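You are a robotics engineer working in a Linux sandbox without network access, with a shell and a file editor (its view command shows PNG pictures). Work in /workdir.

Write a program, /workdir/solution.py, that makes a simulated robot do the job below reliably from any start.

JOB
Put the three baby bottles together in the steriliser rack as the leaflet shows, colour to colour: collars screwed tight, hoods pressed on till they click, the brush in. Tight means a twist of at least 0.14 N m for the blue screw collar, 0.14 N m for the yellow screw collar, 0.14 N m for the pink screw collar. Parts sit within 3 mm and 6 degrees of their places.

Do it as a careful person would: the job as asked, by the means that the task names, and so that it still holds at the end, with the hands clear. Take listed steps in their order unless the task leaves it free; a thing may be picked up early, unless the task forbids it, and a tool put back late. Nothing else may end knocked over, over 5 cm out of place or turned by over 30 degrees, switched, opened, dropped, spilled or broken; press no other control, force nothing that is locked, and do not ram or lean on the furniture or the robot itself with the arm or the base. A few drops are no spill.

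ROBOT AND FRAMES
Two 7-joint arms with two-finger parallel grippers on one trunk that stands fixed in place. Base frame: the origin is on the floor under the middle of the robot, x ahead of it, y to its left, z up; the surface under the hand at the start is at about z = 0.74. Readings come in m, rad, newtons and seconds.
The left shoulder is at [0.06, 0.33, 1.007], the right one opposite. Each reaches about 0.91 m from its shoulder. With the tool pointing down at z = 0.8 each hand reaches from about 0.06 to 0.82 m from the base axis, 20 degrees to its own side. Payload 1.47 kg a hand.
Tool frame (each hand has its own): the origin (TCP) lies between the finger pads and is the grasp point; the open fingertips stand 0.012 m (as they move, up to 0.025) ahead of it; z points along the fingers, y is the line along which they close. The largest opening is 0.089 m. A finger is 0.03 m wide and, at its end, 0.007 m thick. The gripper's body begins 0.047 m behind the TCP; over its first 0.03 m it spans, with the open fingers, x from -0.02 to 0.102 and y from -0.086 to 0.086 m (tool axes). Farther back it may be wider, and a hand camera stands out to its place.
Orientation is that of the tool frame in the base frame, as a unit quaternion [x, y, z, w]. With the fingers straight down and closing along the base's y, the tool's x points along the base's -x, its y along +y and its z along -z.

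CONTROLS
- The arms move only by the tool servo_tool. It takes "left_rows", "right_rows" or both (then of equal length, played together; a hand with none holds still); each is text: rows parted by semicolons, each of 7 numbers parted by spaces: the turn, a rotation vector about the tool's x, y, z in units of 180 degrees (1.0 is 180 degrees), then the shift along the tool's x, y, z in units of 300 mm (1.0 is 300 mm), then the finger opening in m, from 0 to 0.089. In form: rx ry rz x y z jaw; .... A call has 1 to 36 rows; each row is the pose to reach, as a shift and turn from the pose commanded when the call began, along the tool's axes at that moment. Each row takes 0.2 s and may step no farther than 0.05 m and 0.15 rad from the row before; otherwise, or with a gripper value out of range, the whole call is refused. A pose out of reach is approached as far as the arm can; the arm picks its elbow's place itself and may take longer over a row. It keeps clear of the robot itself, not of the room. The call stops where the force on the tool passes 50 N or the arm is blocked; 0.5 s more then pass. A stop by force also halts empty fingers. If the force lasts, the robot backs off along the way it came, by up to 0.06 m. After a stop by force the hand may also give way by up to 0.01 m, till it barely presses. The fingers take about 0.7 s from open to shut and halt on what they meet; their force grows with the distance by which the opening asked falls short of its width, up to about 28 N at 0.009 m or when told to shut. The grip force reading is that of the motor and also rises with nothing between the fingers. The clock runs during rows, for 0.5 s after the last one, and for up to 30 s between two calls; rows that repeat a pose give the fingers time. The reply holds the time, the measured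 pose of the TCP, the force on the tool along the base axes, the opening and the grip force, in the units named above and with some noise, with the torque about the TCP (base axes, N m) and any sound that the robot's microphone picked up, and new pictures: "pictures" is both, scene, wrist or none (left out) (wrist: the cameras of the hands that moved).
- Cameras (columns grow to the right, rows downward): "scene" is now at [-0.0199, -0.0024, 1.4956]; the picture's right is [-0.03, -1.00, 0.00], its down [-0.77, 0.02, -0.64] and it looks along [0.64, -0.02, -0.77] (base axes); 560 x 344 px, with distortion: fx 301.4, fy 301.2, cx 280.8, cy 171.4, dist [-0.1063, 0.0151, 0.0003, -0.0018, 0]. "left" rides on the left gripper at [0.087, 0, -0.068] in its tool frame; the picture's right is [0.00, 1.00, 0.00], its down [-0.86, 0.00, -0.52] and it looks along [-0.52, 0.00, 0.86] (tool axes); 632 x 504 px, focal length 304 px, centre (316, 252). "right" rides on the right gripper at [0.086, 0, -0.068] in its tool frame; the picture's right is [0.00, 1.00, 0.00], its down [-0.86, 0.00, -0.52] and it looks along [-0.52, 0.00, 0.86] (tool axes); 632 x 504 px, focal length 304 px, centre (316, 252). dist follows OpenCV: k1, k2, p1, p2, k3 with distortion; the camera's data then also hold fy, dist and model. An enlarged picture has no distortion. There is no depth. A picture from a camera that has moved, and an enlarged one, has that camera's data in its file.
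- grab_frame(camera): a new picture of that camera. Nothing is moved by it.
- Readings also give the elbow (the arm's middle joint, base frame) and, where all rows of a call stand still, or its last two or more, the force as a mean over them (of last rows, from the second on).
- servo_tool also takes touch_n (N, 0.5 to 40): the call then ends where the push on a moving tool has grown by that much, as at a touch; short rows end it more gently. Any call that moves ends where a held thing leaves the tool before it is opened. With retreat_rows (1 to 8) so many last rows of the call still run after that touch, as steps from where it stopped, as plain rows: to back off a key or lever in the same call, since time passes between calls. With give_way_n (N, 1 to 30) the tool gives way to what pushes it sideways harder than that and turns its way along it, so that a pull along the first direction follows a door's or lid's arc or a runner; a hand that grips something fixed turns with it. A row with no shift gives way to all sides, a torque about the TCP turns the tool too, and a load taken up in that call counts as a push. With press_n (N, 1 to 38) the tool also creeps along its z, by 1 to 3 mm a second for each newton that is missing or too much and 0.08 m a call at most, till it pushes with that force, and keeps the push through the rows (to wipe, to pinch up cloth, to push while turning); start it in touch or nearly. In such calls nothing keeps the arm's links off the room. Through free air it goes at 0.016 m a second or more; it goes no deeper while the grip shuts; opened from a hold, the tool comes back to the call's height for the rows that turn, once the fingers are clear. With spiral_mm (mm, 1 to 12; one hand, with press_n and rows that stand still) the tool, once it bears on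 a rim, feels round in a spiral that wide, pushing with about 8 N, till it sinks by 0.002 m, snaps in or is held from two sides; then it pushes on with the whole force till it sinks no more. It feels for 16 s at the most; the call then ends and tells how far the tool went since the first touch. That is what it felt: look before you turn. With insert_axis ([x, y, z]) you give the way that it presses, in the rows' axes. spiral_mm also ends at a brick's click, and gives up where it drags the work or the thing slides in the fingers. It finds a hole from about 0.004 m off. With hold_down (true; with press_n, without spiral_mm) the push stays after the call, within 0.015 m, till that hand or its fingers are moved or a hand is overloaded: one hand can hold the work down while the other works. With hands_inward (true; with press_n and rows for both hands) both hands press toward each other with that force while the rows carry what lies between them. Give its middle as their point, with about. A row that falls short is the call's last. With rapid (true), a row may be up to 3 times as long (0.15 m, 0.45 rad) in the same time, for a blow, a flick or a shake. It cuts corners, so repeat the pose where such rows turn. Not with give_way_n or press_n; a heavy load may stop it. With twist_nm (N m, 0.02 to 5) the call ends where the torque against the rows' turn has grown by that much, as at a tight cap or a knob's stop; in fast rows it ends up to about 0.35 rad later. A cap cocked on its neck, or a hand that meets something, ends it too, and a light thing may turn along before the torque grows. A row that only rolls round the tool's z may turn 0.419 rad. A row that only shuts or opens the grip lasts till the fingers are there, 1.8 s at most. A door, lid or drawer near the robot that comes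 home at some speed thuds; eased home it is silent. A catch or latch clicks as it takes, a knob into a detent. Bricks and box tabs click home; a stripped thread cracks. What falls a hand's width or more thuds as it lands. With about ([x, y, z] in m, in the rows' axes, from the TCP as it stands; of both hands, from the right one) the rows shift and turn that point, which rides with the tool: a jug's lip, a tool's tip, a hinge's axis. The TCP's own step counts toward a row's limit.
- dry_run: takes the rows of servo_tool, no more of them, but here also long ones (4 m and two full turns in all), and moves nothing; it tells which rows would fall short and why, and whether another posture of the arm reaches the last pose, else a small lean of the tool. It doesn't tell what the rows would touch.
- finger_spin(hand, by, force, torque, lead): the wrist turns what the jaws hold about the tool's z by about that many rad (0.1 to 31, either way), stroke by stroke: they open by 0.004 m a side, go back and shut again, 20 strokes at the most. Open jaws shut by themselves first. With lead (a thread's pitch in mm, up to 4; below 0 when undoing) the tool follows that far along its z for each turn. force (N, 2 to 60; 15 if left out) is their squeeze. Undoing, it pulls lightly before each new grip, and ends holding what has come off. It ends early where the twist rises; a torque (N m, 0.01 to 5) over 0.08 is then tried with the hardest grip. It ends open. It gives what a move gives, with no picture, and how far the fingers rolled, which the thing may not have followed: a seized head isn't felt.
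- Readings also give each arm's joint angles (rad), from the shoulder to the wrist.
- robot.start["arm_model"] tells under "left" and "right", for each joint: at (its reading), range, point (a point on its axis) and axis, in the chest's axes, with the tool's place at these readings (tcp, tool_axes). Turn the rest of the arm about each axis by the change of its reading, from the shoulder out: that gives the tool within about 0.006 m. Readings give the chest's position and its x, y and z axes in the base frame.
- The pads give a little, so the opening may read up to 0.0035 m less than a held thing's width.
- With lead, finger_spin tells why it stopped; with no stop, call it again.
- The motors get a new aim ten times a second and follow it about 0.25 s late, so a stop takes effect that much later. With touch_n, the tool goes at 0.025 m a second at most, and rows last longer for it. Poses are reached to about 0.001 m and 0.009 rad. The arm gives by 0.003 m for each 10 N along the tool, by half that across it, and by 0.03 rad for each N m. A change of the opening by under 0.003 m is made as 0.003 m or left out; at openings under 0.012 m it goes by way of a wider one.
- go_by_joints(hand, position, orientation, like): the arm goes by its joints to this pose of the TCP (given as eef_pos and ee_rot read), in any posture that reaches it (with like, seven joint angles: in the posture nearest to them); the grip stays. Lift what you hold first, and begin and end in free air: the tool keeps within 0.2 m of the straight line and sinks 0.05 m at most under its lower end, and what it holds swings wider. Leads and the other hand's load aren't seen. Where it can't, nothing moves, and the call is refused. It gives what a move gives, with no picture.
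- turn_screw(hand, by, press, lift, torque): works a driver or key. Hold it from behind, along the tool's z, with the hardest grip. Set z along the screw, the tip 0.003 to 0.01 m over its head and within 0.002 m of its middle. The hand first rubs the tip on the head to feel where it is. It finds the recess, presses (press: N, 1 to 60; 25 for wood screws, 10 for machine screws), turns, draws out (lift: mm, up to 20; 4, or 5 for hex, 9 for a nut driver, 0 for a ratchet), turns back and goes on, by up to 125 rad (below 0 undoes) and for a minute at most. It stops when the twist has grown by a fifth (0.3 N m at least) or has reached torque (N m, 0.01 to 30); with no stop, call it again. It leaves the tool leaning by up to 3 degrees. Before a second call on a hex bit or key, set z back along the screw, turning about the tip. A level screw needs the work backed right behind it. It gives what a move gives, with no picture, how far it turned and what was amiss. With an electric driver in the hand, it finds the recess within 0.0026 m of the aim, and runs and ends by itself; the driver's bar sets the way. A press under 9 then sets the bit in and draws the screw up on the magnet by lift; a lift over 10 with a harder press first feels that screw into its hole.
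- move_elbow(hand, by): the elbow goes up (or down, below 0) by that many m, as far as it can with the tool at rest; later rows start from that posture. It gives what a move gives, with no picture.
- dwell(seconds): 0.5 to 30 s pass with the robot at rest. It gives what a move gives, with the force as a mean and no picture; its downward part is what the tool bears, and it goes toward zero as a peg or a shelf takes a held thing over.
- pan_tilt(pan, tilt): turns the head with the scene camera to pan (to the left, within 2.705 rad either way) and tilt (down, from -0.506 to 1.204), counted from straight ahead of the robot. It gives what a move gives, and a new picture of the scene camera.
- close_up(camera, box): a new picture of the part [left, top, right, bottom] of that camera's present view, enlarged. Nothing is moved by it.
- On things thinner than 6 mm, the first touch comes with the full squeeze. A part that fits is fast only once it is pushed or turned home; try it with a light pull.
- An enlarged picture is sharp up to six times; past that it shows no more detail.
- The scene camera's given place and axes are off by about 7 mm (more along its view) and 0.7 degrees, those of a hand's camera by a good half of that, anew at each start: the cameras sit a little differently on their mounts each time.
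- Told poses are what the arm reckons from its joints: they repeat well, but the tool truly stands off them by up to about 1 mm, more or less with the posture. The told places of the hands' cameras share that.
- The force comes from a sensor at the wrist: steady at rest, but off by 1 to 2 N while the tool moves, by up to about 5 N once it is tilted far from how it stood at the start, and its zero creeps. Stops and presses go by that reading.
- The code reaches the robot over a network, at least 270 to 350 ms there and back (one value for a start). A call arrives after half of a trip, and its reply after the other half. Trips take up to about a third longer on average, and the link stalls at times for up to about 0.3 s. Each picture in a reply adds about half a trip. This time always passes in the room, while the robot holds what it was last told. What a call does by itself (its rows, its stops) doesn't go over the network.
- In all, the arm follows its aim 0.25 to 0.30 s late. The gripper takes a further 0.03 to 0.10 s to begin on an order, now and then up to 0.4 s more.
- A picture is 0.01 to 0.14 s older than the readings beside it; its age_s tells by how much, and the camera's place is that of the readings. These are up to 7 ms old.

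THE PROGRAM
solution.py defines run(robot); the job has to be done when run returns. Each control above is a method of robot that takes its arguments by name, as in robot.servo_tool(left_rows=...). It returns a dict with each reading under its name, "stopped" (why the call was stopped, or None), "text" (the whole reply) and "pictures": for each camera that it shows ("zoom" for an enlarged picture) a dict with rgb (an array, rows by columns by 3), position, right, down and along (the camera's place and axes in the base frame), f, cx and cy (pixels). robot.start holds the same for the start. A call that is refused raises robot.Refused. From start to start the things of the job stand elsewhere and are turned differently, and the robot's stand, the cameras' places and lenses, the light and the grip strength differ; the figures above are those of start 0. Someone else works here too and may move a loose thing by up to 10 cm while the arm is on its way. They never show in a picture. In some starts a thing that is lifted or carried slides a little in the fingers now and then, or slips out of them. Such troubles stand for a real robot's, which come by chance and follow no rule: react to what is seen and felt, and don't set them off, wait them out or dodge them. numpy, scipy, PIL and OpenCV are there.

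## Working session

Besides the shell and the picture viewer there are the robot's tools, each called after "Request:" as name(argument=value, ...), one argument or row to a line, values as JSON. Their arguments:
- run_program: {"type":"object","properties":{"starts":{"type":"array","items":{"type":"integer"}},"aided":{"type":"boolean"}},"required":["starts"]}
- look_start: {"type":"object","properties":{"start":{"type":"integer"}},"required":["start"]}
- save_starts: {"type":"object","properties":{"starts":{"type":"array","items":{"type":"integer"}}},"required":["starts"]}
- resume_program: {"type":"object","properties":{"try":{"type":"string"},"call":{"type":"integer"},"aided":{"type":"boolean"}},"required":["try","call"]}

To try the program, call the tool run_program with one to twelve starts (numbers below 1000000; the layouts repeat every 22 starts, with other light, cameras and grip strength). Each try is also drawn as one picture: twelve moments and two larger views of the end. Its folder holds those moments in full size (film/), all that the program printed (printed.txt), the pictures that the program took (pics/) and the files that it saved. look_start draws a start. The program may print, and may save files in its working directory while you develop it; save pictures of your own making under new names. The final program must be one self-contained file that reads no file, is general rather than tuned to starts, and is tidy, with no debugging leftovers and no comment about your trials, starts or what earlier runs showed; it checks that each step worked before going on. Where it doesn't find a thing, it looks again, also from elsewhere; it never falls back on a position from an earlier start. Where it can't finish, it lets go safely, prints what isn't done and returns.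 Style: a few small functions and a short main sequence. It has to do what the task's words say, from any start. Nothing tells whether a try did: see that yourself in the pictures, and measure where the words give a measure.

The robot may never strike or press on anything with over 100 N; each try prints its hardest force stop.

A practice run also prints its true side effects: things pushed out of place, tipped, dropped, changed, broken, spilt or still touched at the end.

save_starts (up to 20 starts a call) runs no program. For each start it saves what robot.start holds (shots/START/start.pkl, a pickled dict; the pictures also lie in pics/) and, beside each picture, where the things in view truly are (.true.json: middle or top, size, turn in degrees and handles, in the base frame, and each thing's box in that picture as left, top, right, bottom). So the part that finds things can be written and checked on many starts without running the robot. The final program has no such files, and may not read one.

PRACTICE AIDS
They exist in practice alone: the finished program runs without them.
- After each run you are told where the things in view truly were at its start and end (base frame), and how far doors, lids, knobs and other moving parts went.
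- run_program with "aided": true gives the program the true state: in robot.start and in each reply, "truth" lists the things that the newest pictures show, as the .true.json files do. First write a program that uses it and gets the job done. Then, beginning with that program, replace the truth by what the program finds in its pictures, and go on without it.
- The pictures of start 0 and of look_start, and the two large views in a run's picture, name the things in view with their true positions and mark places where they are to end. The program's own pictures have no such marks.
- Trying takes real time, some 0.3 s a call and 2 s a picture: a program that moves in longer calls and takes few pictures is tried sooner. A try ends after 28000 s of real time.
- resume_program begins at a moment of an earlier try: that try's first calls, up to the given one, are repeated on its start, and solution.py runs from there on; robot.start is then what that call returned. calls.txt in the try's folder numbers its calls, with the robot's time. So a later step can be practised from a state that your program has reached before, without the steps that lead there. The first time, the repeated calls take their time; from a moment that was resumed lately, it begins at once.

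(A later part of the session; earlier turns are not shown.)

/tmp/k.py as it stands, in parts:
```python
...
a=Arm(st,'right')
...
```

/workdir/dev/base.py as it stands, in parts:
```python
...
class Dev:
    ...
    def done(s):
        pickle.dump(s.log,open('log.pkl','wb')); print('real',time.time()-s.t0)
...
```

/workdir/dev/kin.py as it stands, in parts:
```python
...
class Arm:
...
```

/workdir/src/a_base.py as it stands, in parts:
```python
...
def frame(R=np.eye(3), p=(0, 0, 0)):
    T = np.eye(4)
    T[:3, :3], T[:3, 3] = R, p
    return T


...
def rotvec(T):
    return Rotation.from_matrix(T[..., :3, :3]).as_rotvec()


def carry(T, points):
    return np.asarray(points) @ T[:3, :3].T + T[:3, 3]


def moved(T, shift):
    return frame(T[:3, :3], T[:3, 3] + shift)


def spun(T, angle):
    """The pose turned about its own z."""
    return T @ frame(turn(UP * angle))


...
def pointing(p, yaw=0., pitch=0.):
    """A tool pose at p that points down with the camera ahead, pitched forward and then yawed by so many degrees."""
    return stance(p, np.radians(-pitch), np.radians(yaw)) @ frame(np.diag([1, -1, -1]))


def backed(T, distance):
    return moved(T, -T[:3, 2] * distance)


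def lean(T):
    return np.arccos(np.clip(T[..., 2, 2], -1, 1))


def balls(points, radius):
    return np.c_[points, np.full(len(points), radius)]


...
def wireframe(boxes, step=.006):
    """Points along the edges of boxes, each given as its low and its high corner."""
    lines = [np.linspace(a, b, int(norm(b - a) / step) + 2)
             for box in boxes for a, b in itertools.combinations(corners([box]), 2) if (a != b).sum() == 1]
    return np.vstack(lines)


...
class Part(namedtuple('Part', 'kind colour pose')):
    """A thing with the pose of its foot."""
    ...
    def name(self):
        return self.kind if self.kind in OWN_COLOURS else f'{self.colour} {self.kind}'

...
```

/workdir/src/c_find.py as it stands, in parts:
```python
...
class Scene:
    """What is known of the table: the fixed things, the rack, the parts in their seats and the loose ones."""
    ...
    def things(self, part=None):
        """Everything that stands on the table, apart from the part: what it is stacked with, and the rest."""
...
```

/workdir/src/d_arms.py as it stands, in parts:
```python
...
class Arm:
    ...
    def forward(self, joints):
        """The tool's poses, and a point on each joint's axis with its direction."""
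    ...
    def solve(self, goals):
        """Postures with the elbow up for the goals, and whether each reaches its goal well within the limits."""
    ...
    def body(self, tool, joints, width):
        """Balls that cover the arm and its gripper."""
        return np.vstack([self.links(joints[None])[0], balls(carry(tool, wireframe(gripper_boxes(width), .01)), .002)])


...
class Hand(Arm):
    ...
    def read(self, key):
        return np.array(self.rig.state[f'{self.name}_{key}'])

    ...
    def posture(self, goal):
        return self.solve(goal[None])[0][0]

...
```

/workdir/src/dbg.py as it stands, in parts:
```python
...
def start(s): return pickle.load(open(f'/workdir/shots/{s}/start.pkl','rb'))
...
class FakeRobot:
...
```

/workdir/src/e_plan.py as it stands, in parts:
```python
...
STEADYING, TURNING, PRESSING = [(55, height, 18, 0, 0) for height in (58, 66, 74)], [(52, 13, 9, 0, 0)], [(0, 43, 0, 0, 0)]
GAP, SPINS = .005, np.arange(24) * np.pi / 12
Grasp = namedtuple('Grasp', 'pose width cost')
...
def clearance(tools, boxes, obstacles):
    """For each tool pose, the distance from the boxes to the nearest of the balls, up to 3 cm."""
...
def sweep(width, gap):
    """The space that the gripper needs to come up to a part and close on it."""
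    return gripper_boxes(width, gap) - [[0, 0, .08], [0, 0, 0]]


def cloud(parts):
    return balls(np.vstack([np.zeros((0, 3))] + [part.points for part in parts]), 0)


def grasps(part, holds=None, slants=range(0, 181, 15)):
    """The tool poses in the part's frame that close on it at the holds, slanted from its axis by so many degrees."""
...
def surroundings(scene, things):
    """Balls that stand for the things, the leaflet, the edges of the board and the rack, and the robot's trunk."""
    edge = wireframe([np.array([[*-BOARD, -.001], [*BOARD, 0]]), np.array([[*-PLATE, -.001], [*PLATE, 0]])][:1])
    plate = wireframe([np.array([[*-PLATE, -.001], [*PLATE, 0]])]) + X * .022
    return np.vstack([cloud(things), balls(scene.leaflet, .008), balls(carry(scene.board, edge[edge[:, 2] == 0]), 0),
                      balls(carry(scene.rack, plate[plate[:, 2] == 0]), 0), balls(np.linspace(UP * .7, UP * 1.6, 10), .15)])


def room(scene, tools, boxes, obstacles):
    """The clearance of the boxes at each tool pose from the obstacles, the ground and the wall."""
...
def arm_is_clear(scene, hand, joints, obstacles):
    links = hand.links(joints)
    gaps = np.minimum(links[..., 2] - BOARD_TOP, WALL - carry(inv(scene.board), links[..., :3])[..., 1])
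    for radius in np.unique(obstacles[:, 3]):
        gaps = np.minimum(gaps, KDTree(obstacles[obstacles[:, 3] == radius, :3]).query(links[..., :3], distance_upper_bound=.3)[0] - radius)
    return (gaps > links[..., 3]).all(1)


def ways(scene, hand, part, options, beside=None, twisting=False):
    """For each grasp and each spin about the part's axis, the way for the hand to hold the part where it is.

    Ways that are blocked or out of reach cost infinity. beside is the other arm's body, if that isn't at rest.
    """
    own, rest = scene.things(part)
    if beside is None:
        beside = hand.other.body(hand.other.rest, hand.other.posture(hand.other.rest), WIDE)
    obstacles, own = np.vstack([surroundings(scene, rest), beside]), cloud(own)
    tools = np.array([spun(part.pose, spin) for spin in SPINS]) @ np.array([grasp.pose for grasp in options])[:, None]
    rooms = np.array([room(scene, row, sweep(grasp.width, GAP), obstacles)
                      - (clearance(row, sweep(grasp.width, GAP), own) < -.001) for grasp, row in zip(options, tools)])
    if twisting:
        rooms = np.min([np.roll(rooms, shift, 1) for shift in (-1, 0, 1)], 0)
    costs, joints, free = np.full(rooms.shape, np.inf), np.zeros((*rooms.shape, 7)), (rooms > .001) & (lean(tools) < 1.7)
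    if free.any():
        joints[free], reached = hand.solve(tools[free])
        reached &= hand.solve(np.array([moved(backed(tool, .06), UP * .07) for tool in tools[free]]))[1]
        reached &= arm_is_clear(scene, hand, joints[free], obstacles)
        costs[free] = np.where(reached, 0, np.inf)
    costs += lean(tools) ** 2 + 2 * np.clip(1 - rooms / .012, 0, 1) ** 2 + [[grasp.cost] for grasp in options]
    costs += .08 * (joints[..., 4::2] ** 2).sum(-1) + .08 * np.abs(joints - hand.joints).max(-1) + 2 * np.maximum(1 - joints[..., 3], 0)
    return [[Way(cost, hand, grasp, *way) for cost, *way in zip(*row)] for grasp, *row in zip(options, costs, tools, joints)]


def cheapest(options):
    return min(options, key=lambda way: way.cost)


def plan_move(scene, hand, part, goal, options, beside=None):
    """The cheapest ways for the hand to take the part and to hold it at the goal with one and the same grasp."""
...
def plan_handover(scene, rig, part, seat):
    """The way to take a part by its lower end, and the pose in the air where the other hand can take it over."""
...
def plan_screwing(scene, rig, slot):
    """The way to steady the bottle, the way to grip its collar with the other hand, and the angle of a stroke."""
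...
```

```bash
cd /workdir; python3 - <<'E'
p='src/e_plan.py'; s=open(p).read()
s=s.replace('''    costs, joints, free = np.full(rooms.shape, np.inf), np.zeros((*rooms.shape, 7)), (rooms > .001) & (lean(tools) < 1.7)
''','''    tilts = np.pi - lean(tools)
    costs, joints, free = np.full(rooms.shape, np.inf), np.zeros((*rooms.shape, 7)), (rooms > .001) & (tilts < 1.7)
''').replace("costs += lean(tools) ** 2","costs += tilts ** 2")
s=s.replace("GAP, SPINS =","# The last stretch over which a part is twisted as it goes into its seat.\nTWISTS = {'brush': .022, 'bottle': .033, 'collar': .018, 'hood': .013}\nGAP, SPINS =")
s=s.replace('''    edge = wireframe([np.array([[*-BOARD, -.001], [*BOARD, 0]]), np.array([[*-PLATE, -.001], [*PLATE, 0]])][:1])
    plate = wireframe([np.array([[*-PLATE, -.001], [*PLATE, 0]])]) + X * .022
    return np.vstack([cloud(things), balls(scene.leaflet, .008), balls(carry(scene.board, edge[edge[:, 2] == 0]), 0),
                      balls(carry(scene.rack, plate[plate[:, 2] == 0]), 0), balls(np.linspace(UP * .7, UP * 1.6, 10), .15)])
''','''    rims = [carry(pose, wireframe([np.array([[*-half, -.001], [*half, 0]])], .012))
            for pose, half in ((scene.board, BOARD), (scene.rack @ frame(p=X * .022), PLATE))]
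    return np.vstack([cloud(things), balls(np.vstack(rims), 0), balls(scene.leaflet, .008),
                      balls(np.linspace(UP * .7, UP * 1.6, 10), .15)])
''')
open(p,'w').write(s)
E
cat >> src/dbg.py <<'E'
def load_scene(s):
    sc=Scene(); sc.board,sc.rack,sc.leaflet,L=pickle.load(open(f'/workdir/dev/scene{s}.pkl','rb')); sc.loose=[Part(*p) for p in L]; return sc
def wtxt(sc,w,part):
    r=room(sc,w.tool[None],sweep(w.grasp.width,GAP),surroundings(sc,sc.things(part)[1]))[0]
    return f"{np.degrees(np.pi-lean(w.tool)):.0f}/{r*1000:.0f}"
E
cat > /tmp/t_plan.py <<'E'
for s in SS:
    sc=load_scene(s); rig=Rig(FakeRobot(s)); out=[]; t0=time.time()
    for h in rig.hands: rig.state[h.name+'_joint angles']=h.posture(h.rest)
    for kind,slot in JOBS:
        if kind=='screwing':
            c,hold,tn,ang=plan_screwing(sc,rig,slot)
            out.append(f'S:{c:.1f}'+(f"{hold.hand.name[0]}{wtxt(sc,hold,sc.seat('bottle',slot))},z{hold.tool[2,3]:.3f},{np.degrees(ang):.0f}" if c<np.inf else ''))
        elif kind!='pressing':
            seat=sc.seat(kind,slot); C=[p for p in sc.loose if (p.kind,p.colour)==(seat.kind,seat.colour)]
            (c,take,put),p=min([(plan_move(sc,h,p,seat,grasps(p)),p) for p in C for h in rig.hands],key=lambda x:x[0][0])
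            if c<np.inf: out.append(f"{kind[:2]}:{c:.1f}{take.hand.name[0]}{take.grasp.width*1000:.0f}({wtxt(sc,take,p)} {wtxt(sc,put,seat)})")
            else:
                c,take,m=plan_handover(sc,rig,p,seat); out.append(f'{kind[:2]}:HANDOVER{c:.1f}'+(f"{take.hand.name[0]}{take.grasp.width*1000:.0f}({wtxt(sc,take,p)})" if c<np.inf else ''))
            sc.loose=[q for q in sc.loose if q is not p]
        sc.done.add((kind,slot))
    print(s,f'{time.time()-t0:.0f}s',' '.join(out),flush=True)
E
(echo "SS=SURVEYS[:6]"; cat /tmp/t_plan.py) | OMP_NUM_THREADS=1 src/py > /tmp/o1 2>&1 & (echo "SS=SURVEYS[6:]"; cat /tmp/t_plan.py) | OMP_NUM_THREADS=1 src/py > /tmp/o2 2>&1; wait; cat /tmp/o1 /tmp/o2
```

```text
0 46s br:0.2r22(0/30 0/30) bo:0.2l55(0/30 0/28) bo:0.4r55(15/30 15/28) bo:3.8r40(45/6 45/18) ve:0.2r40(0/14 0/28) ve:3.2l17(22/12 75/16) ve:HANDOVER6.1l40(19/9) te:0.2l29(1/11 0/30) te:0.3l29(0/9 0/30) te:0.3l29(0/9 0/30) co:1.0r52(10/9 15/25) co:1.2r52(12/8 15/23) co:0.9l52(0/10 0/19) S:5.1r72/7,z0.835,60 S:5.1l72/7,z0.835,60 S:inf ho:0.8r49(0/13 0/30) ho:0.8l49(8/6 0/30) ho:0.8l49(0/13 0/23)
1 40s br:0.8r22(15/19 15/30) bo:0.2l55(0/30 0/28) bo:0.4r55(15/18 15/28) bo:0.3r55(0/30 0/27) ve:0.2r40(0/11 0/28) ve:1.7l40(13/11 60/30) ve:2.4l17(28/10 45/30) te:0.3l29(0/9 0/30) te:1.7l29(20/6 45/16) te:HANDOVERinf co:1.0r52(18/6 0/22) co:0.9r52(0/11 0/28) co:0.9l52(0/10 0/19) S:5.1r72/7,z0.835,60 S:5.1l72/7,z0.835,60 S:inf ho:0.8r49(0/13 0/30) ho:1.1l49(15/9 15/28) ho:0.8l49(0/13 0/23)
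2 36s br:0.4r22(15/30 15/30) bo:0.3l55(0/30 0/28) bo:0.2r55(0/30 0/27) bo:0.3r55(0/30 0/27) ve:0.2l40(0/29 0/30) ve:1.8l40(31/6 45/18) ve:1.8l40(15/9 60/30) te:0.4l29(0/9 0/30) te:0.7l29(23/8 0/30) te:0.9l29(15/6 15/30) co:0.8r52(0/10 0/25) co:0.9r52(11/6 15/26) co:1.0r52(10/6 15/30) S:5.2r72/7,z0.835,60 S:5.3r72/7,z0.835,60 S:5.3l72/7,z0.835,60 ho:0.9r49(10/6 15/30) ho:2.5l49(18/3 45/28) ho:1.1l49(15/9 15/30)
3 43s br:0.3r22(0/14 0/30) bo:0.2l55(0/30 0/28) bo:0.4r55(15/22 15/28) bo:0.4r55(15/30 15/26) ve:1.5l40(29/7 45/24) ve:2.4l40(27/8 60/30) ve:2.6l40(26/4 60/30) te:0.3l29(0/9 0/30) te:0.3l29(0/9 0/30) te:0.7l29(20/7 15/25) co:0.8r52(0/10 0/24) co:0.9r52(0/10 0/28) co:1.3l52(17/8 15/24) S:5.1r72/7,z0.835,60 S:5.1l72/7,z0.835,60 S:inf ho:1.1l49(15/9 15/30) ho:0.9l49(0/13 0/30) ho:0.8l49(0/13 0/23)
5 46s br:0.4r22(15/16 15/30) bo:0.4l55(15/30 15/30) bo:0.9r55(15/6 15/28) bo:0.3r55(0/30 0/27) ve:1.4l40(33/9 45/24) ve:1.7l40(21/5 45/18) ve:1.2l40(30/11 45/30) te:0.3l29(2/11 0/30) te:0.7l29(11/9 15/30) te:0.3l29(0/9 0/30) co:0.9r52(14/6 15/21) co:0.5r52(10/8 15/26) co:0.8r52(0/11 0/30) S:5.1l72/7,z0.835,60 S:inf S:5.1r72/7,z0.835,60 ho:0.8r49(6/6 0/30) ho:1.1l49(22/10 15/28) ho:0.8l49(0/13 0/30)
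10 52s br:0.4r22(15/30 15/30) bo:0.2l55(0/30 0/28) bo:HANDOVER5.2r55(33/1) bo:0.3r55(0/30 0/27) ve:1.5l40(18/7 45/24) ve:2.2l40(42/7 45/18) ve:2.5l40(25/4 60/30) te:0.4l29(0/9 0/30) te:0.6l29(27/10 0/30) te:0.9l29(15/6 15/30) co:0.9r52(0/10 0/24) co:0.8r52(0/10 0/28) co:0.9l52(0/10 0/19) S:5.1r72/7,z0.835,60 S:5.1l72/7,z0.835,60 S:inf ho:0.8r49(0/13 0/30) ho:0.8l49(0/13 0/30) ho:0.8l49(0/13 0/23)
12 44s br:0.2r22(0/18 0/30) bo:0.4r55(15/30 15/26) bo:0.3r55(0/30 0/27) bo:0.2r55(0/30 0/27) ve:1.2l40(30/12 45/24) ve:1.4l40(30/10 45/18) ve:1.8l40(30/5 45/30) te:0.3l29(0/9 0/30) te:0.9l29(15/6 15/30) te:HANDOVERinf co:1.2r52(12/8 15/23) co:1.3r52(25/8 0/19) co:0.9r52(0/10 0/30) S:5.1l72/7,z0.835,60 S:inf S:5.1r72/7,z0.835,60 ho:1.1r49(15/10 15/30) ho:1.1l49(15/9 15/28) ho:0.8l49(0/13 0/30)
13 43s br:0.4r22(15/24 15/30) bo:0.3l55(0/27 0/28) bo:HANDOVER3.5r55(17/8) bo:0.3r55(0/30 0/27) ve:2.1l40(19/5 60/17) ve:2.8l17(22/9 60/20) ve:3.8l17(14/2 60/30) te:0.3l29(0/9 0/30) te:0.4l29(0/9 0/30) te:1.8l29(8/5 45/30) co:0.9r52(0/10 0/25) co:0.9l52(0/10 0/24) co:1.0l52(11/10 15/23) S:inf S:5.3r72/7,z0.835,60 S:5.3l72/7,z0.835,60 ho:0.8r49(0/13 0/30) ho:0.8l49(0/13 0/30) ho:1.2l49(22/11 0/30)
15 33s br:0.4l22(15/30 15/30) bo:0.2l55(0/30 0/28) bo:0.4r55(15/30 15/28) bo:0.4r55(15/30 15/26) ve:1.2l40(18/9 45/24) ve:1.3l40(29/10 45/13) ve:2.3l40(2/15 75/30) te:0.3l29(0/9 0/30) te:0.4l29(12/9 15/30) te:0.9l29(15/6 15/30) co:1.0r52(11/11 15/25) co:1.0l52(12/11 15/24) co:1.0l52(0/10 0/19) S:inf S:5.1r72/7,z0.835,60 S:inf ho:1.0l49(9/10 15/28) ho:0.8l49(0/13 0/30) ho:1.1l49(20/10 15/18)
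18 53s br:0.4r22(15/27 15/30) bo:HANDOVER3.0r55(8/10) bo:0.2r55(0/30 0/27) bo:0.7r55(15/17 15/26) ve:1.3l40(17/9 45/28) ve:1.5l40(29/7 45/18) ve:1.6l40(15/10 60/30) te:0.4l29(0/9 0/30) te:0.4l29(0/9 0/30) te:0.7l29(0/9 0/30) co:1.4l52(15/7 15/12) co:0.9l52(0/10 0/25) co:0.4l52(1/8 0/16) S:inf S:5.1r72/7,z0.835,60 S:inf ho:1.1r49(15/9 15/30) ho:0.8l49(0/13 0/30) ho:0.8l49(0/13 0/23)
19 61s br:0.4r22(15/17 15/30) bo:0.2l55(0/30 0/28) bo:0.4r55(15/30 15/28) bo:0.6r55(15/20 15/26) ve:1.6l40(16/10 60/17) ve:HANDOVER4.7l40(17/9) ve:HANDOVERinf te:0.4l29(0/9 0/30) te:0.4l29(0/9 0/30) te:0.6l29(21/9 15/30) co:0.9r52(0/11 0/24) co:1.1l52(12/10 15/30) co:0.9l52(0/10 0/19) S:5.1r72/7,z0.835,60 S:5.1l72/7,z0.835,60 S:inf ho:0.8r49(0/13 0/30) ho:0.9l49(0/13 0/30) ho:HANDOVER5.9l49(30/11)
21 42s br:0.4r22(15/30 15/30) bo:0.4l55(15/30 15/30) bo:0.3r55(0/30 0/27) bo:0.2r55(0/30 0/27) ve:1.7l40(15/10 60/14) ve:2.0l40(41/6 45/18) ve:2.0l40(28/8 60/30) te:0.3l29(0/9 0/30) te:0.6l29(15/10 15/30) te:0.3l29(0/9 0/30) co:0.8r52(0/10 0/25) co:1.4r52(15/6 15/24) co:0.8r52(0/10 0/30) S:5.1l72/7,z0.835,60 S:inf S:5.1r72/7,z0.835,60 ho:0.8r49(0/13 0/30) ho:1.1l49(15/9 15/28) ho:1.1l49(15/9 15/30)
```

```bash
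cd /workdir; cat >> src/dbg.py <<'E'
def upto(s,job):
    sc=load_scene(s); rig=Rig(FakeRobot(s))
    for h in rig.hands: rig.state[h.name+'_joint angles']=h.posture(h.rest)
    for j in JOBS[:JOBS.index(job)]: sc.done.add(j)
    gone={k for k,_ in JOBS if all(j in sc.done for j in JOBS if j[0]==k)}
    sc.loose=[p for p in sc.loose if p.kind not in gone]; return sc,rig
def why(sc,hand,part,G,beside=None):
    own,rest=sc.things(part)
    if beside is None: beside=hand.other.body(hand.other.rest,hand.other.posture(hand.other.rest),WIDE)
    obs=np.vstack([surroundings(sc,rest),beside])
    for g in G:
        tools=np.array([spun(part.pose,a)@g.pose for a in SPINS]); B=sweep(g.width,GAP)
        r=room(sc,tools,B,obs); gr=room(sc,tools,B,obs[:0]); o=clearance(tools,B,cloud(own)); q,ok=hand.solve(tools); ok2=hand.solve(np.array([moved(backed(t,.06),UP*.07) for t in tools]))[1]; ac=arm_is_clear(sc,hand,q,obs)
        txt=''.join('_' if gr[i]<.001 else 'x' if r[i]<.001 else 'o' if o[i]<-.001 else 't' if np.pi-lean(tools[i])>TILT else 'r' if not ok[i] else 'h' if not ok2[i] else 'a' if not ac[i] else str(min(9,int(r[i]*1000))) for i in range(24))
        if set(txt)!={'_'}: print(hand.name[0],f'{g.width*1000:.0f} h{g.pose[2,3]*1000:.0f} {180-np.degrees(lean(g.pose)):4.0f} {"top" if g.pose[2,0]>=0 else "bot"}',txt)
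E
sed -i 's/(tilts < 1.7)/(tilts < TILT)/; s/^GAP, SPINS = .005, /GAP, TILT, SPINS = .005, 1.85, /' src/e_plan.py
src/py <<'E'
sc,rig=upto(0,('screwing','blue')); b=sc.seat('bottle','blue'); c=sc.seat('collar','blue')
for h in rig.hands:
    G=[g for g in grasps(b,STEADYING,(72,80,88)) if g.pose[2,0]>0]; why(sc,h,b,G)
    for row in ways(sc,h,b,G):
        w=cheapest(row)
        if w.cost<np.inf: print('  hold',round(w.cost,1),w.tool[:3,2],end=' '); why(sc,h.other,c,grasps(c,TURNING,[0]),h.body(w.tool,w.joints,.055))
E
```

```text
l 55 h59   72 top rxxxxxxxxxxxrrrrrrxxrr99
l 55 h59   80 top rxxxxxxxxxxxxxrrrxxxxxrr
l 55 h58   88 top rxxxxxxxxxxxxxxhrxxxxxrr
l 55 h67   80 top rxxxxxxxxxxxxxrrrrxxrrrr
l 55 h66   88 top rxxxxxxxxxxxxxxhrxxxxxrr
l 55 h75   72 top rxxxxxxxxxxxrrrrrrrrrr99
l 55 h75   80 top rxxxxxxxxxxxrrrrrrxxrrrr
l 55 h74   88 top rxxxxxxxxxxxxxrhrxxxrrrr
  hold 1.8 [ 0.9212 -0.2363 -0.309 ] r 52 h26    0 top xxxxxxxxxxxxxxxxxxxxxxxh
  hold 1.8 [ 0.9212 -0.2363 -0.309 ] r 52 h26    0 top xxxxxxxxxxxxxxxxxxxxxxxh
r 55 h59   72 top rxxxxxxxxxxxrrrrrrxxrraa
r 55 h59   80 top rxxxxxxxxxxxxxrrrxxxxxar
r 55 h58   88 top rxxxxxxxxxxxxxxrrxxxxxar
r 55 h67   80 top rxxxxxxxxxxxxxrrrrxxrrar
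r 55 h66   88 top rxxxxxxxxxxxxxxrrxxxxxar
r 55 h75   72 top rxxxxxxxxxxxrrrrrrrrrraa
r 55 h75   80 top rxxxxxxxxxxxrrrrrrxxrrar
r 55 h74   88 top rxxxxxxxxxxxxxrrrxxxrrar
```

```bash
cd /workdir; src/py <<'E'
for s,job in((1,('teat','yellow')),(12,('teat','yellow')),(19,('vent','yellow')),(0,('vent','yellow'))):
    sc,rig=upto(s,job)
    for p in sc.loose:
        if p.kind==job[0] and (lean(p.pose)>1.7 or job[0]=='vent'):
            c=min(plan_move(sc,h,p,sc.seat(*job),grasps(p))[0] for h in rig.hands)
            print(s,p.kind,p.middle,p.pose[:3,2],c)
            if c>3: why(sc,rig.hands[0],p,grasps(p,slants=(30,45,60,75,90,97,105,120)))
E
```

```text
1 teat [0.4139 0.3319 0.7527] [-0.9371  0.1317 -0.3232] inf
l 29 h22   97 top _______________________r
l 29 h22   97 bot _______________________4
l 29 h19  105 top h_____________________rr
l 29 h19  105 bot 1_____________________27
12 teat [0.6002 0.3952 0.7546] [ 0.0154  0.9393 -0.3427] inf
l 29 h22   97 top ______________________12
l 29 h22   97 bot ______________________13
l 29 h19  105 top 1_____________________57
l 29 h19  105 bot 1_____________________57
19 vent [0.655  0.3827 0.7671] [0.2632 0.9331 0.245 ] 1.6349451397274501
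19 vent [0.752  0.5022 0.7556] [0.6799 0.6878 0.2541] 3.868769785939015
l 40 h70   60 top _rr_____________________
l 40 h70   60 bot _rr_____________________
l 40 h66   75 top hrr_____________________
l 40 h66   75 bot rrr_____________________
l 40 h61   90 top 89r____________________1
l 40 h61   90 bot r9r____________________r
l 40 h58   97 top 77______________________
l 40 h58   97 bot h7______________________
l 40 h55  105 top 55______________________
l 40 h55  105 bot 44______________________
l 40 h51  120 top 23______________________
l 17 h92   45 bot __r_____________________
l 17 h91   60 top _rrrr___________________
l 17 h91   60 bot _rrrr___________________
l 17 h88   75 top rrrrr___________________
l 17 h88   75 bot rrrrr___________________
l 17 h84   90 top 99rrr__________________9
l 17 h84   90 bot rhrrr__________________r
l 17 h81   97 top 99rrx__________________9
l 17 h81   97 bot h9rrx__________________r
l 17 h78  105 top 999r__________________69
l 17 h78  105 bot 999r__________________6h
19 vent [0.4699 0.3778 0.763 ] [ 0.9049 -0.173   0.3889] inf
l 40 h77   30 top x______________________x
l 40 h77   30 bot x______________________x
l 40 h74   45 top x______________________x
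l 40 h74   45 bot x______________________x
l 40 h70   60 top xx____________________xx
l 40 h70   60 bot xx____________________xx
l 40 h66   75 top xx____________________xx
l 40 h66   75 bot xx____________________xx
l 40 h61   90 top x______________________x
l 40 h61   90 bot x______________________x
l 40 h58   97 top x______________________x
l 40 h58   97 bot x______________________x
l 40 h55  105 top x______________________x
l 40 h55  105 bot x______________________x
l 40 h51  120 top x_______________________
l 17 h93   30 top xx____________________xx
l 17 h93   30 bot xx____________________xx
l 17 h92   45 top xxxx________________xxxx
l 17 h92   45 bot xxxx________________xxxx
l 17 h91   60 top xxxx________________xxxx
l 17 h91   60 bot xxxx________________xxxx
l 17 h88   75 top xxxx________________xxxx
l 17 h88   75 bot xxxx________________xxxx
l 17 h84   90 top xxxx________________xxxx
l 17 h84   90 bot xxxx________________xxxx
l 17 h81   97 top xxxx_________________xxx
l 17 h81   97 bot xxxx_________________xxx
l 17 h78  105 top xxxx_________________xxx
l 17 h78  105 bot xxxx_________________xxx
0 vent [0.4488 0.0223 0.7775] [-0. -0.  1.] 0.218090757553916
0 vent [0.7806 0.4737 0.7545] [0.8316 0.4652 0.3035] inf
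l 40 h77   30 top _r______________________
l 40 h77   30 bot _r______________________
l 40 h74   45 top rr______________________
l 40 h74   45 bot rr______________________
l 40 h70   60 top rrr_____________________
l 40 h70   60 bot rrr_____________________
l 40 h66   75 top rrr____________________r
l 40 h66   75 bot rrr____________________r
l 40 h61   90 top 88r_____________________
l 40 h61   90 bot rrr_____________________
l 40 h58   97 top 67______________________
l 40 h58   97 bot rh______________________
l 40 h55  105 top 45______________________
l 40 h55  105 bot h5______________________
l 40 h51  120 top 23______________________
l 17 h93   30 top _rr_____________________
l 17 h93   30 bot _rr_____________________
l 17 h92   45 top rrrrr___________________
l 17 h92   45 bot rrrrr___________________
l 17 h91   60 top rrrrr___________________
l 17 h91   60 bot rrrrr___________________
l 17 h88   75 top rrrrr__________________r
l 17 h88   75 bot rrrrr__________________r
l 17 h84   90 top 99rrx__________________9
l 17 h84   90 bot rrrrx__________________r
l 17 h81   97 top 999rx__________________9
l 17 h81   97 bot rrhrx__________________r
l 17 h78  105 top 999r__________________79
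l 17 h78  105 bot h99r__________________rr
0 vent [0.7375 0.2481 0.7681] [ 0.6606 -0.7111  0.2407] 2.185796582377511
```

```bash
cd /workdir; head -8 runs/016_start7/printed.txt | cut -c1-300; cat dev/kin.py > /tmp/kin_old.py; src/py <<'E'
st=start(0); a=Arm(st,'left')
def solve(goals,joints,target,rounds=40):
    for left in range(rounds,0,-1):
        tools,pivots,axes=a.forward(joints)
        error=np.c_[4*(goals-tools)[:,:3,3],rotvec(goals[:,:3,:3]@tools[:,:3,:3].transpose(0,2,1))]
        J=np.dstack([4*np.cross(axes,tools[:,None,:3,3]-pivots),axes]).transpose(0,2,1)
        pull=(target-joints)*np.eye(7)[2]*.3*(left>6)
        w=np.linalg.solve(J@J.transpose(0,2,1)+.003*np.eye(6),error[...,None]-J@pull[...,None])
        step=pull+(J*w).sum(1); joints=joints+step/np.maximum(1,2*np.abs(step).max(1,keepdims=True))
        joints[:,6]=(joints[:,6]+np.pi)%(2*np.pi)-np.pi
    return joints,norm(error,axis=1),pivots[:,3]
for y in (.248,.148,.05,-.05,-.142):
  for z,pitch in((.825,80),(.89,97)):
    G=pointing([.543,y,z],0,pitch)[None]
    for t in (0,-.6,.6,-1.2,1.2):
        out=[]
        for q5,q6 in((0,-1),(2.5,1)):
            q,e,el=solve(G,np.array([[.4,.2,t,1.8,q5,q6,0]]),t); out.append(f'{np.round(q[0],1)} {e[0]:.2f} el{np.round(el[0],2)}')
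        print(y,pitch,t,' | '.join(out))
E
```

```text
#1 left t=100.5 real=4.8 p=[0.5236, 0.3252, 1.0819] err=[0. 0. 0.] [0. 0. 0.] F=[-0.1, 0.2, 0.2] M=[0.0, -0.07, 0.01] w=0.068 g=0.1 stop=False 
#2 goj left t=105.2 dt=4.7 real=20.6 err=[-0.3 -0.1  0.2] [ 0.01 -0.12 -0.03] dq=[ 0.0155 -0.0011 -0.0172  0.0012 -0.0003  0.007   0.0085] e=0.0000 None 
[0.902, 0.658, -0.026, 2.717, 0.719, -1.525, 0.169] [0.1981, 0.157, 1.2071]
#3 left t=106.7 real=5.9 p=[0.5106, 0.1078, 0.8249] err=[-0.1 -0.4  0.5] [0.02 0.03 0.14] F=[-0.4, -0.1, 0.2] M=[-0.03, -0.04, 0.06] w=0.068 g=0.0 stop=False 
#4 left t=108.8 real=7.2 p=[0.5389, 0.1038, 0.8189] err=[ 0.  -0.4 -0.3] [ 0.09 -0.13  0.04] F=[-0.2, 0.0, -0.1] M=[-0.04, -0.07, 0.02] w=0.068 g=0.1 stop=False 
#5 left t=110.5 real=6.5 p=[0.5389, 0.103, 0.8193] err=[ 0.4  0.4 -0.3] [-0.15  0.04 -0.01] F=[-1.8, -0.9, -0.1] M=[-0.07, -0.07, 0.01] w=0.0544 g=28.0 stop=False 
      [('bottle', [0.544, 0.103, 0.816], 31.0, 0), ('collar', [0.544, 0.103, 0.88], 84.0, 0)]
#9 roll 0.6 t=114.3 real=12.4 p=[0.5432, 0.1032, 0.8907] q7=1.33 F=[0.2, 0.1, -0.3] M=[0.02, 0.0, 0.04] w=0.0529 
0.248 80 0 [ 0.3  0.9 -0.   2.5  0.3 -1.7  0.1] 0.00 el[0.31 0.25 1.14] | [0.3 0.3 0.  2.7 3.5 1.3 3.1] 0.00 el[0.19 0.29 1.27]
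0.248 80 -0.6 [ 0.9  1.1 -0.6  2.6  0.5 -1.5  0.6] 0.00 el[0.25 0.12 1.11] | [ 1.   0.4 -0.6  2.7  3.5  1.2 -3. ] 0.00 el[0.17 0.22 1.26]
0.248 80 0.6 [-0.3  1.1  0.6  2.5  0.1 -1.8 -0.5] 0.00 el[0.34 0.38 1.11] | [-1.3 -1.3  2.   2.6  3.6  0.7 -2. ] 0.00 el[0.03 0.04 1.06]
0.248 80 -1.2 [ 1.5  1.5 -1.   2.6  0.4 -1.2  1.3] 0.00 el[0.14 0.04 0.99] | [ 1.6  0.8 -1.1  2.6  3.6  1.  -2.6] 0.00 el[0.11 0.11 1.2 ]
0.248 80 1.2 [-0.7  1.5  1.   2.5 -0.2 -1.8 -1.2] 0.00 el[0.31 0.49 0.99] | [-1.4  1.4  1.1  2.7  2.9  1.3  1.9] 0.00 el[0.16 0.61 1.02]
0.248 97 0 [ 0.3  0.9 -0.   2.4  0.3 -1.9  0.1] 0.00 el[0.32 0.25 1.14] | [0.3 0.3 0.  2.8 3.5 1.6 3.1] 0.00 el[0.19 0.28 1.27]
0.248 97 -0.6 [ 0.9  1.1 -0.6  2.5  0.6 -1.7  0.6] 0.00 el[0.25 0.13 1.1 ] | [ 1.   0.4 -0.6  2.7  3.6  1.5 -3. ] 0.00 el[0.16 0.22 1.26]
0.248 97 0.6 [-0.3  1.1  0.6  2.4 -0.  -2.  -0.5] 0.00 el[0.34 0.38 1.1 ] | [-1.3  1.2  1.1  2.7  2.7  1.5  2.1] 0.00 el[0.18 0.59 1.09]
0.248 97 -1.2 [ 1.4  1.5 -0.9  2.6  0.8 -1.3  1.2] 0.00 el[0.14 0.05 0.98] | [ 1.6  0.8 -1.   2.7  3.8  1.3 -2.6] 0.00 el[0.1  0.11 1.2 ]
0.248 97 1.2 [-0.7  1.5  1.   2.5 -0.5 -1.9 -1.2] 0.00 el[0.31 0.49 0.99] | [-1.3  1.2  1.1  2.7  2.7  1.5  2.1] 0.00 el[0.18 0.59 1.08]
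0.148 80 0 [ 0.7  0.9  0.   2.4  0.6 -1.5  0.1] 0.00 el[0.27 0.17 1.14] | [0.6 0.4 0.  2.5 3.8 1.2 3. ] 0.00 el[0.19 0.24 1.26]
0.148 80 -0.6 [ 1.3  1.1 -0.6  2.5  0.7 -1.2  0.6] 0.00 el[0.17 0.07 1.11] | [ 1.2  0.5 -0.6  2.5  3.8  1.1 -3.1] 0.00 el[0.15 0.18 1.25]
0.148 80 0.6 [ 0.1  1.1  0.6  2.3  0.4 -1.8 -0.4] 0.00 el[0.34 0.28 1.11] | [-1.1 -1.5  1.9  2.3  3.6  0.3 -1.9] 0.00 el[-0.03  0.05  1.  ]
0.148 80 -1.2 [ 1.8  1.5 -1.   2.6  0.6 -0.9  1.2] 0.00 el[0.05 0.03 1.01] | [ 1.8  0.9 -1.1  2.5  3.9  0.7 -2.7] 0.00 el[0.06 0.09 1.18]
0.148 80 1.2 [-0.4  1.5  1.1  2.3  0.  -1.9 -1.1] 0.00 el[0.35 0.39 0.99] | [-1.1  1.7  1.1  2.6  2.8  1.6  1.7] 0.00 el[0.23 0.56 0.94]
0.148 97 0 [ 0.6  1.   0.   2.3  0.6 -1.8  0.1] 0.00 el[0.28 0.17 1.13] | [0.6 0.4 0.  2.6 3.8 1.6 3. ] 0.00 el[0.18 0.24 1.26]
0.148 97 -0.6 [ 1.2  1.1 -0.6  2.4  0.9 -1.5  0.5] 0.00 el[0.18 0.07 1.1 ] | [ 1.3  0.5 -0.6  2.6  3.9  1.4 -3.1] 0.00 el[0.14 0.18 1.25]
0.148 97 0.6 [ 0.1  1.1  0.6  2.3  0.3 -2.  -0.5] 0.00 el[0.34 0.28 1.1 ] | [-1.   1.5  1.1  2.6  2.7  1.7  1.9] 0.00 el[0.26 0.55 1.01]
0.148 97 -1.2 [ 1.8  1.5 -0.9  2.5  1.  -1.   1. ] 0.00 el[0.05 0.03 0.98] | [ 1.8  0.9 -1.1  2.5  4.1  1.  -2.8] 0.00 el[0.04 0.09 1.18]
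0.148 97 1.2 [-0.3  1.5  1.   2.3 -0.2 -2.  -1.1] 0.00 el[0.35 0.38 1.  ] | [-1.   1.5  1.1  2.6  2.7  1.7  1.8] 0.00 el[0.26 0.55 1.  ]
0.05 80 0 [ 0.9  1.   0.   2.1  0.9 -1.4 -0. ] 0.00 el[0.23 0.12 1.13] | [ 0.8  0.5 -0.   2.3  4.   1.2  2.9] 0.00 el[0.19 0.2  1.24]
0.05 80 -0.6 [ 1.5  1.1 -0.6  2.2  1.  -1.   0.3] 0.00 el[0.12 0.05 1.1 ] | [ 1.4  0.6 -0.6  2.3  4.1  1.   3.1] 0.00 el[0.12 0.14 1.23]
0.05 80 0.6 [ 0.3  1.1  0.6  2.1  0.6 -1.7 -0.4] 0.00 el[0.32 0.21 1.09] | [ 0.3  1.1  0.6  2.1  0.6 -1.7 -0.4] 0.00 el[0.32 0.21 1.09]
0.05 80 -1.2 [ 1.9  1.5 -1.   2.3  0.9 -0.6  0.9] 0.00 el[0.   0.04 1.01] | [ 1.9  1.  -1.1  2.2  4.2  0.5 -2.9] 0.00 el[0.03 0.07 1.15]
0.05 80 1.2 [-0.   1.5  1.1  2.   0.2 -1.9 -1. ] 0.00 el[0.35 0.29 0.99] | [-0.8  2.   1.2  2.4  2.8  1.7  1.5] 0.00 el[0.28 0.48 0.87]
0.05 97 0 [ 0.8  1.   0.   2.1  0.8 -1.6 -0.1] 0.00 el[0.24 0.12 1.12] | [0.9 0.5 0.  2.4 4.  1.5 2.9] 0.00 el[0.18 0.19 1.24]
0.05 97 -0.6 [ 1.4  1.1 -0.6  2.1  1.1 -1.3  0.3] 0.00 el[0.13 0.05 1.09] | [ 1.4  0.6 -0.6  2.4  4.1  1.3  3.1] 0.00 el[0.11 0.14 1.23]
0.05 97 0.6 [ 0.3  1.2  0.6  2.   0.5 -1.9 -0.5] 0.00 el[0.32 0.21 1.08] | [-0.6  1.5  1.2  2.5  2.9  1.9  1.9] 0.00 el[0.33 0.45 1.01]
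0.05 97 -1.2 [ 1.9  1.6 -1.   2.2  1.3 -0.7  0.6] 0.00 el[0.   0.04 0.97] | [ 1.9  1.  -1.1  2.3  4.3  0.9 -3. ] 0.00 el[0.01 0.07 1.15]
0.05 97 1.2 [-0.   1.5  1.1  2.  -0.1 -2.  -1.1] 0.00 el[0.35 0.29 0.99] | [-0.7  1.8  1.2  2.4  2.6  1.8  1.6] 0.00 el[0.31 0.47 0.93]
-0.05 80 0 [ 1.1  1.1  0.   1.8  1.1 -1.3 -0.3] 0.00 el[0.2  0.08 1.1 ] | [ 1.   0.6 -0.   2.1  4.2  1.2  2.8] 0.00 el[0.18 0.15 1.21]
-0.05 80 -0.6 [ 1.6  1.2 -0.6  1.8  1.4 -0.8 -0.1] 0.00 el[0.09 0.04 1.07] | [ 1.5  0.7 -0.6  2.   4.4  0.9  2.9] 0.00 el[0.11 0.1  1.19]
-0.05 80 0.6 [ 0.6  1.2  0.6  1.7  0.8 -1.6 -0.6] 0.00 el[0.29 0.14 1.06] | [ 0.6  1.2  0.6  1.7  0.8 -1.6 -0.6] 0.00 el[0.28 0.14 1.07]
-0.05 80 -1.2 [ 1.9  1.6 -1.   1.8  1.9 -0.4 -0.2] 0.00 el[0.01 0.04 0.98] | [ 1.9  1.1 -1.1  2.   4.6  0.4  3. ] 0.00 el[0.02 0.05 1.11]
-0.05 80 1.2 [ 0.3  1.6  1.1  1.6  0.3 -1.8 -1.1] 0.00 el[0.33 0.2  0.98] | [-0.4  2.   1.4  2.2  2.8  1.8  1.5] 0.00 el[0.32 0.38 0.87]
-0.05 97 0 [ 1.   1.1  0.   1.7  1.  -1.5 -0.3] 0.00 el[0.21 0.09 1.09] | [ 1.   0.6 -0.   2.1  4.1  1.5  2.8] 0.00 el[0.18 0.15 1.21]
-0.05 97 -0.6 [ 1.5  1.3 -0.6  1.7  1.4 -1.1 -0.1] 0.00 el[0.11 0.04 1.06] | [ 1.5  0.7 -0.6  2.1  4.3  1.2  2.9] 0.00 el[0.1  0.1  1.19]
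-0.05 97 0.6 [ 0.6  1.3  0.6  1.6  0.6 -1.8 -0.6] 0.00 el[0.29 0.15 1.05] | [-0.1  1.3  1.1  2.2  3.3  2.   2.1] 0.00 el[0.35 0.31 1.08]
-0.05 97 -1.2 [ 1.9  1.7 -1.1  1.7  1.9 -0.6 -0.1] 0.00 el[0.02 0.04 0.96] | [ 2.   1.1 -1.1  2.   4.6  0.7  3. ] 0.00 el[0.   0.06 1.11]
-0.05 97 1.2 [ 0.3  1.6  1.1  1.6 -0.  -1.9 -1.2] 0.00 el[0.33 0.2  0.97] | [-0.3  1.8  1.3  2.2  2.7  1.9  1.6] 0.00 el[0.34 0.37 0.92]
-0.142 80 0 [ 1.2  1.3  0.   1.2  1.3 -1.2 -0.6] 0.00 el[0.18 0.06 1.03] | [ 1.1  0.8 -0.   1.8  4.4  1.1  2.6] 0.00 el[0.18 0.12 1.17]
-0.142 80 -0.6 [ 1.5  1.4 -0.6  1.2  1.9 -0.9 -0.7] 0.00 el[0.11 0.04 1.01] | [ 1.5  0.9 -0.6  1.7  4.6  0.8  2.7] 0.00 el[0.1  0.07 1.15]
-0.142 80 0.6 [ 0.8  1.4  0.6  1.1  0.9 -1.5 -0.8] 0.00 el[0.24 0.09 1.01] | [ 0.8  1.4  0.6  1.1  0.9 -1.5 -0.8] 0.00 el[0.24 0.09 1.01]
-0.142 80 -1.2 [ 1.7  1.6 -1.1  1.1  2.6 -0.6 -1. ] 0.00 el[0.08 0.04 0.97] | [ 1.8  1.2 -1.1  1.8  5.1  0.4  2.6] 0.00 el[0.03 0.04 1.08]
-0.142 80 1.2 [ 0.6  1.7  1.2  1.1  0.3 -1.6 -1.2] 0.00 el[0.26 0.12 0.96] | [0.  1.8 1.4 1.9 3.1 1.9 1.7] 0.00 el[0.34 0.28 0.93]
-0.142 97 0 [ 1.1  1.4  0.   1.1  1.1 -1.4 -0.6] 0.00 el[0.19 0.06 1.02] | [ 1.1  0.8 -0.   1.8  4.2  1.4  2.6] 0.00 el[0.17 0.11 1.18]
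-0.142 97 -0.6 [ 1.5  1.4 -0.6  1.1  1.7 -1.1 -0.5] 0.00 el[0.12 0.04 1.  ] | [ 1.6  0.9 -0.6  1.8  4.5  1.1  2.7] 0.00 el[0.09 0.07 1.15]
-0.142 97 0.6 [ 0.8  1.5  0.6  1.   0.6 -1.6 -0.9] 0.00 el[0.24 0.09 1.  ] | [0.4 1.1 0.9 1.9 3.7 1.9 2.3] 0.00 el[0.3  0.19 1.12]
-0.142 97 -1.2 [ 1.7  1.7 -1.1  1.1  2.3 -0.8 -0.7] 0.00 el[0.08 0.04 0.95] | [ 1.9  1.3 -1.1  1.8  4.9  0.7  2.7] 0.00 el[0.01 0.04 1.07]
-0.142 97 1.2 [ 0.7  1.7  1.2  1.   0.  -1.7 -1.2] 0.00 el[0.26 0.11 0.95] | [0.  1.7 1.3 1.9 2.9 2.  1.7] 0.00 el[0.35 0.27 0.95]
```

```bash
cd /workdir; ls runs/016_start7/film | head -20; python3 -c "
from PIL import Image
import glob
f=sorted(glob.glob('runs/016_start7/film/*'))
ims=[Image.open(x).convert('RGB') for x in (f[5],f[-1])]; print([i.size for i in ims])
M=Image.new('RGB',(sum(i.width for i in ims),max(i.height for i in ims))); x=0
for i in ims: M.paste(i,(x,0)); x+=i.width
M.save('v.png')"
```

```text
00_97s.png
01_105s.png
02_111s.png
03_117s.png
04_125s.png
05_132s.png
06_132s.png
07_140s.png
08_148s.png
09_157s.png
10_168s.png
11_177s.png
[(640, 400), (640, 400)]
```

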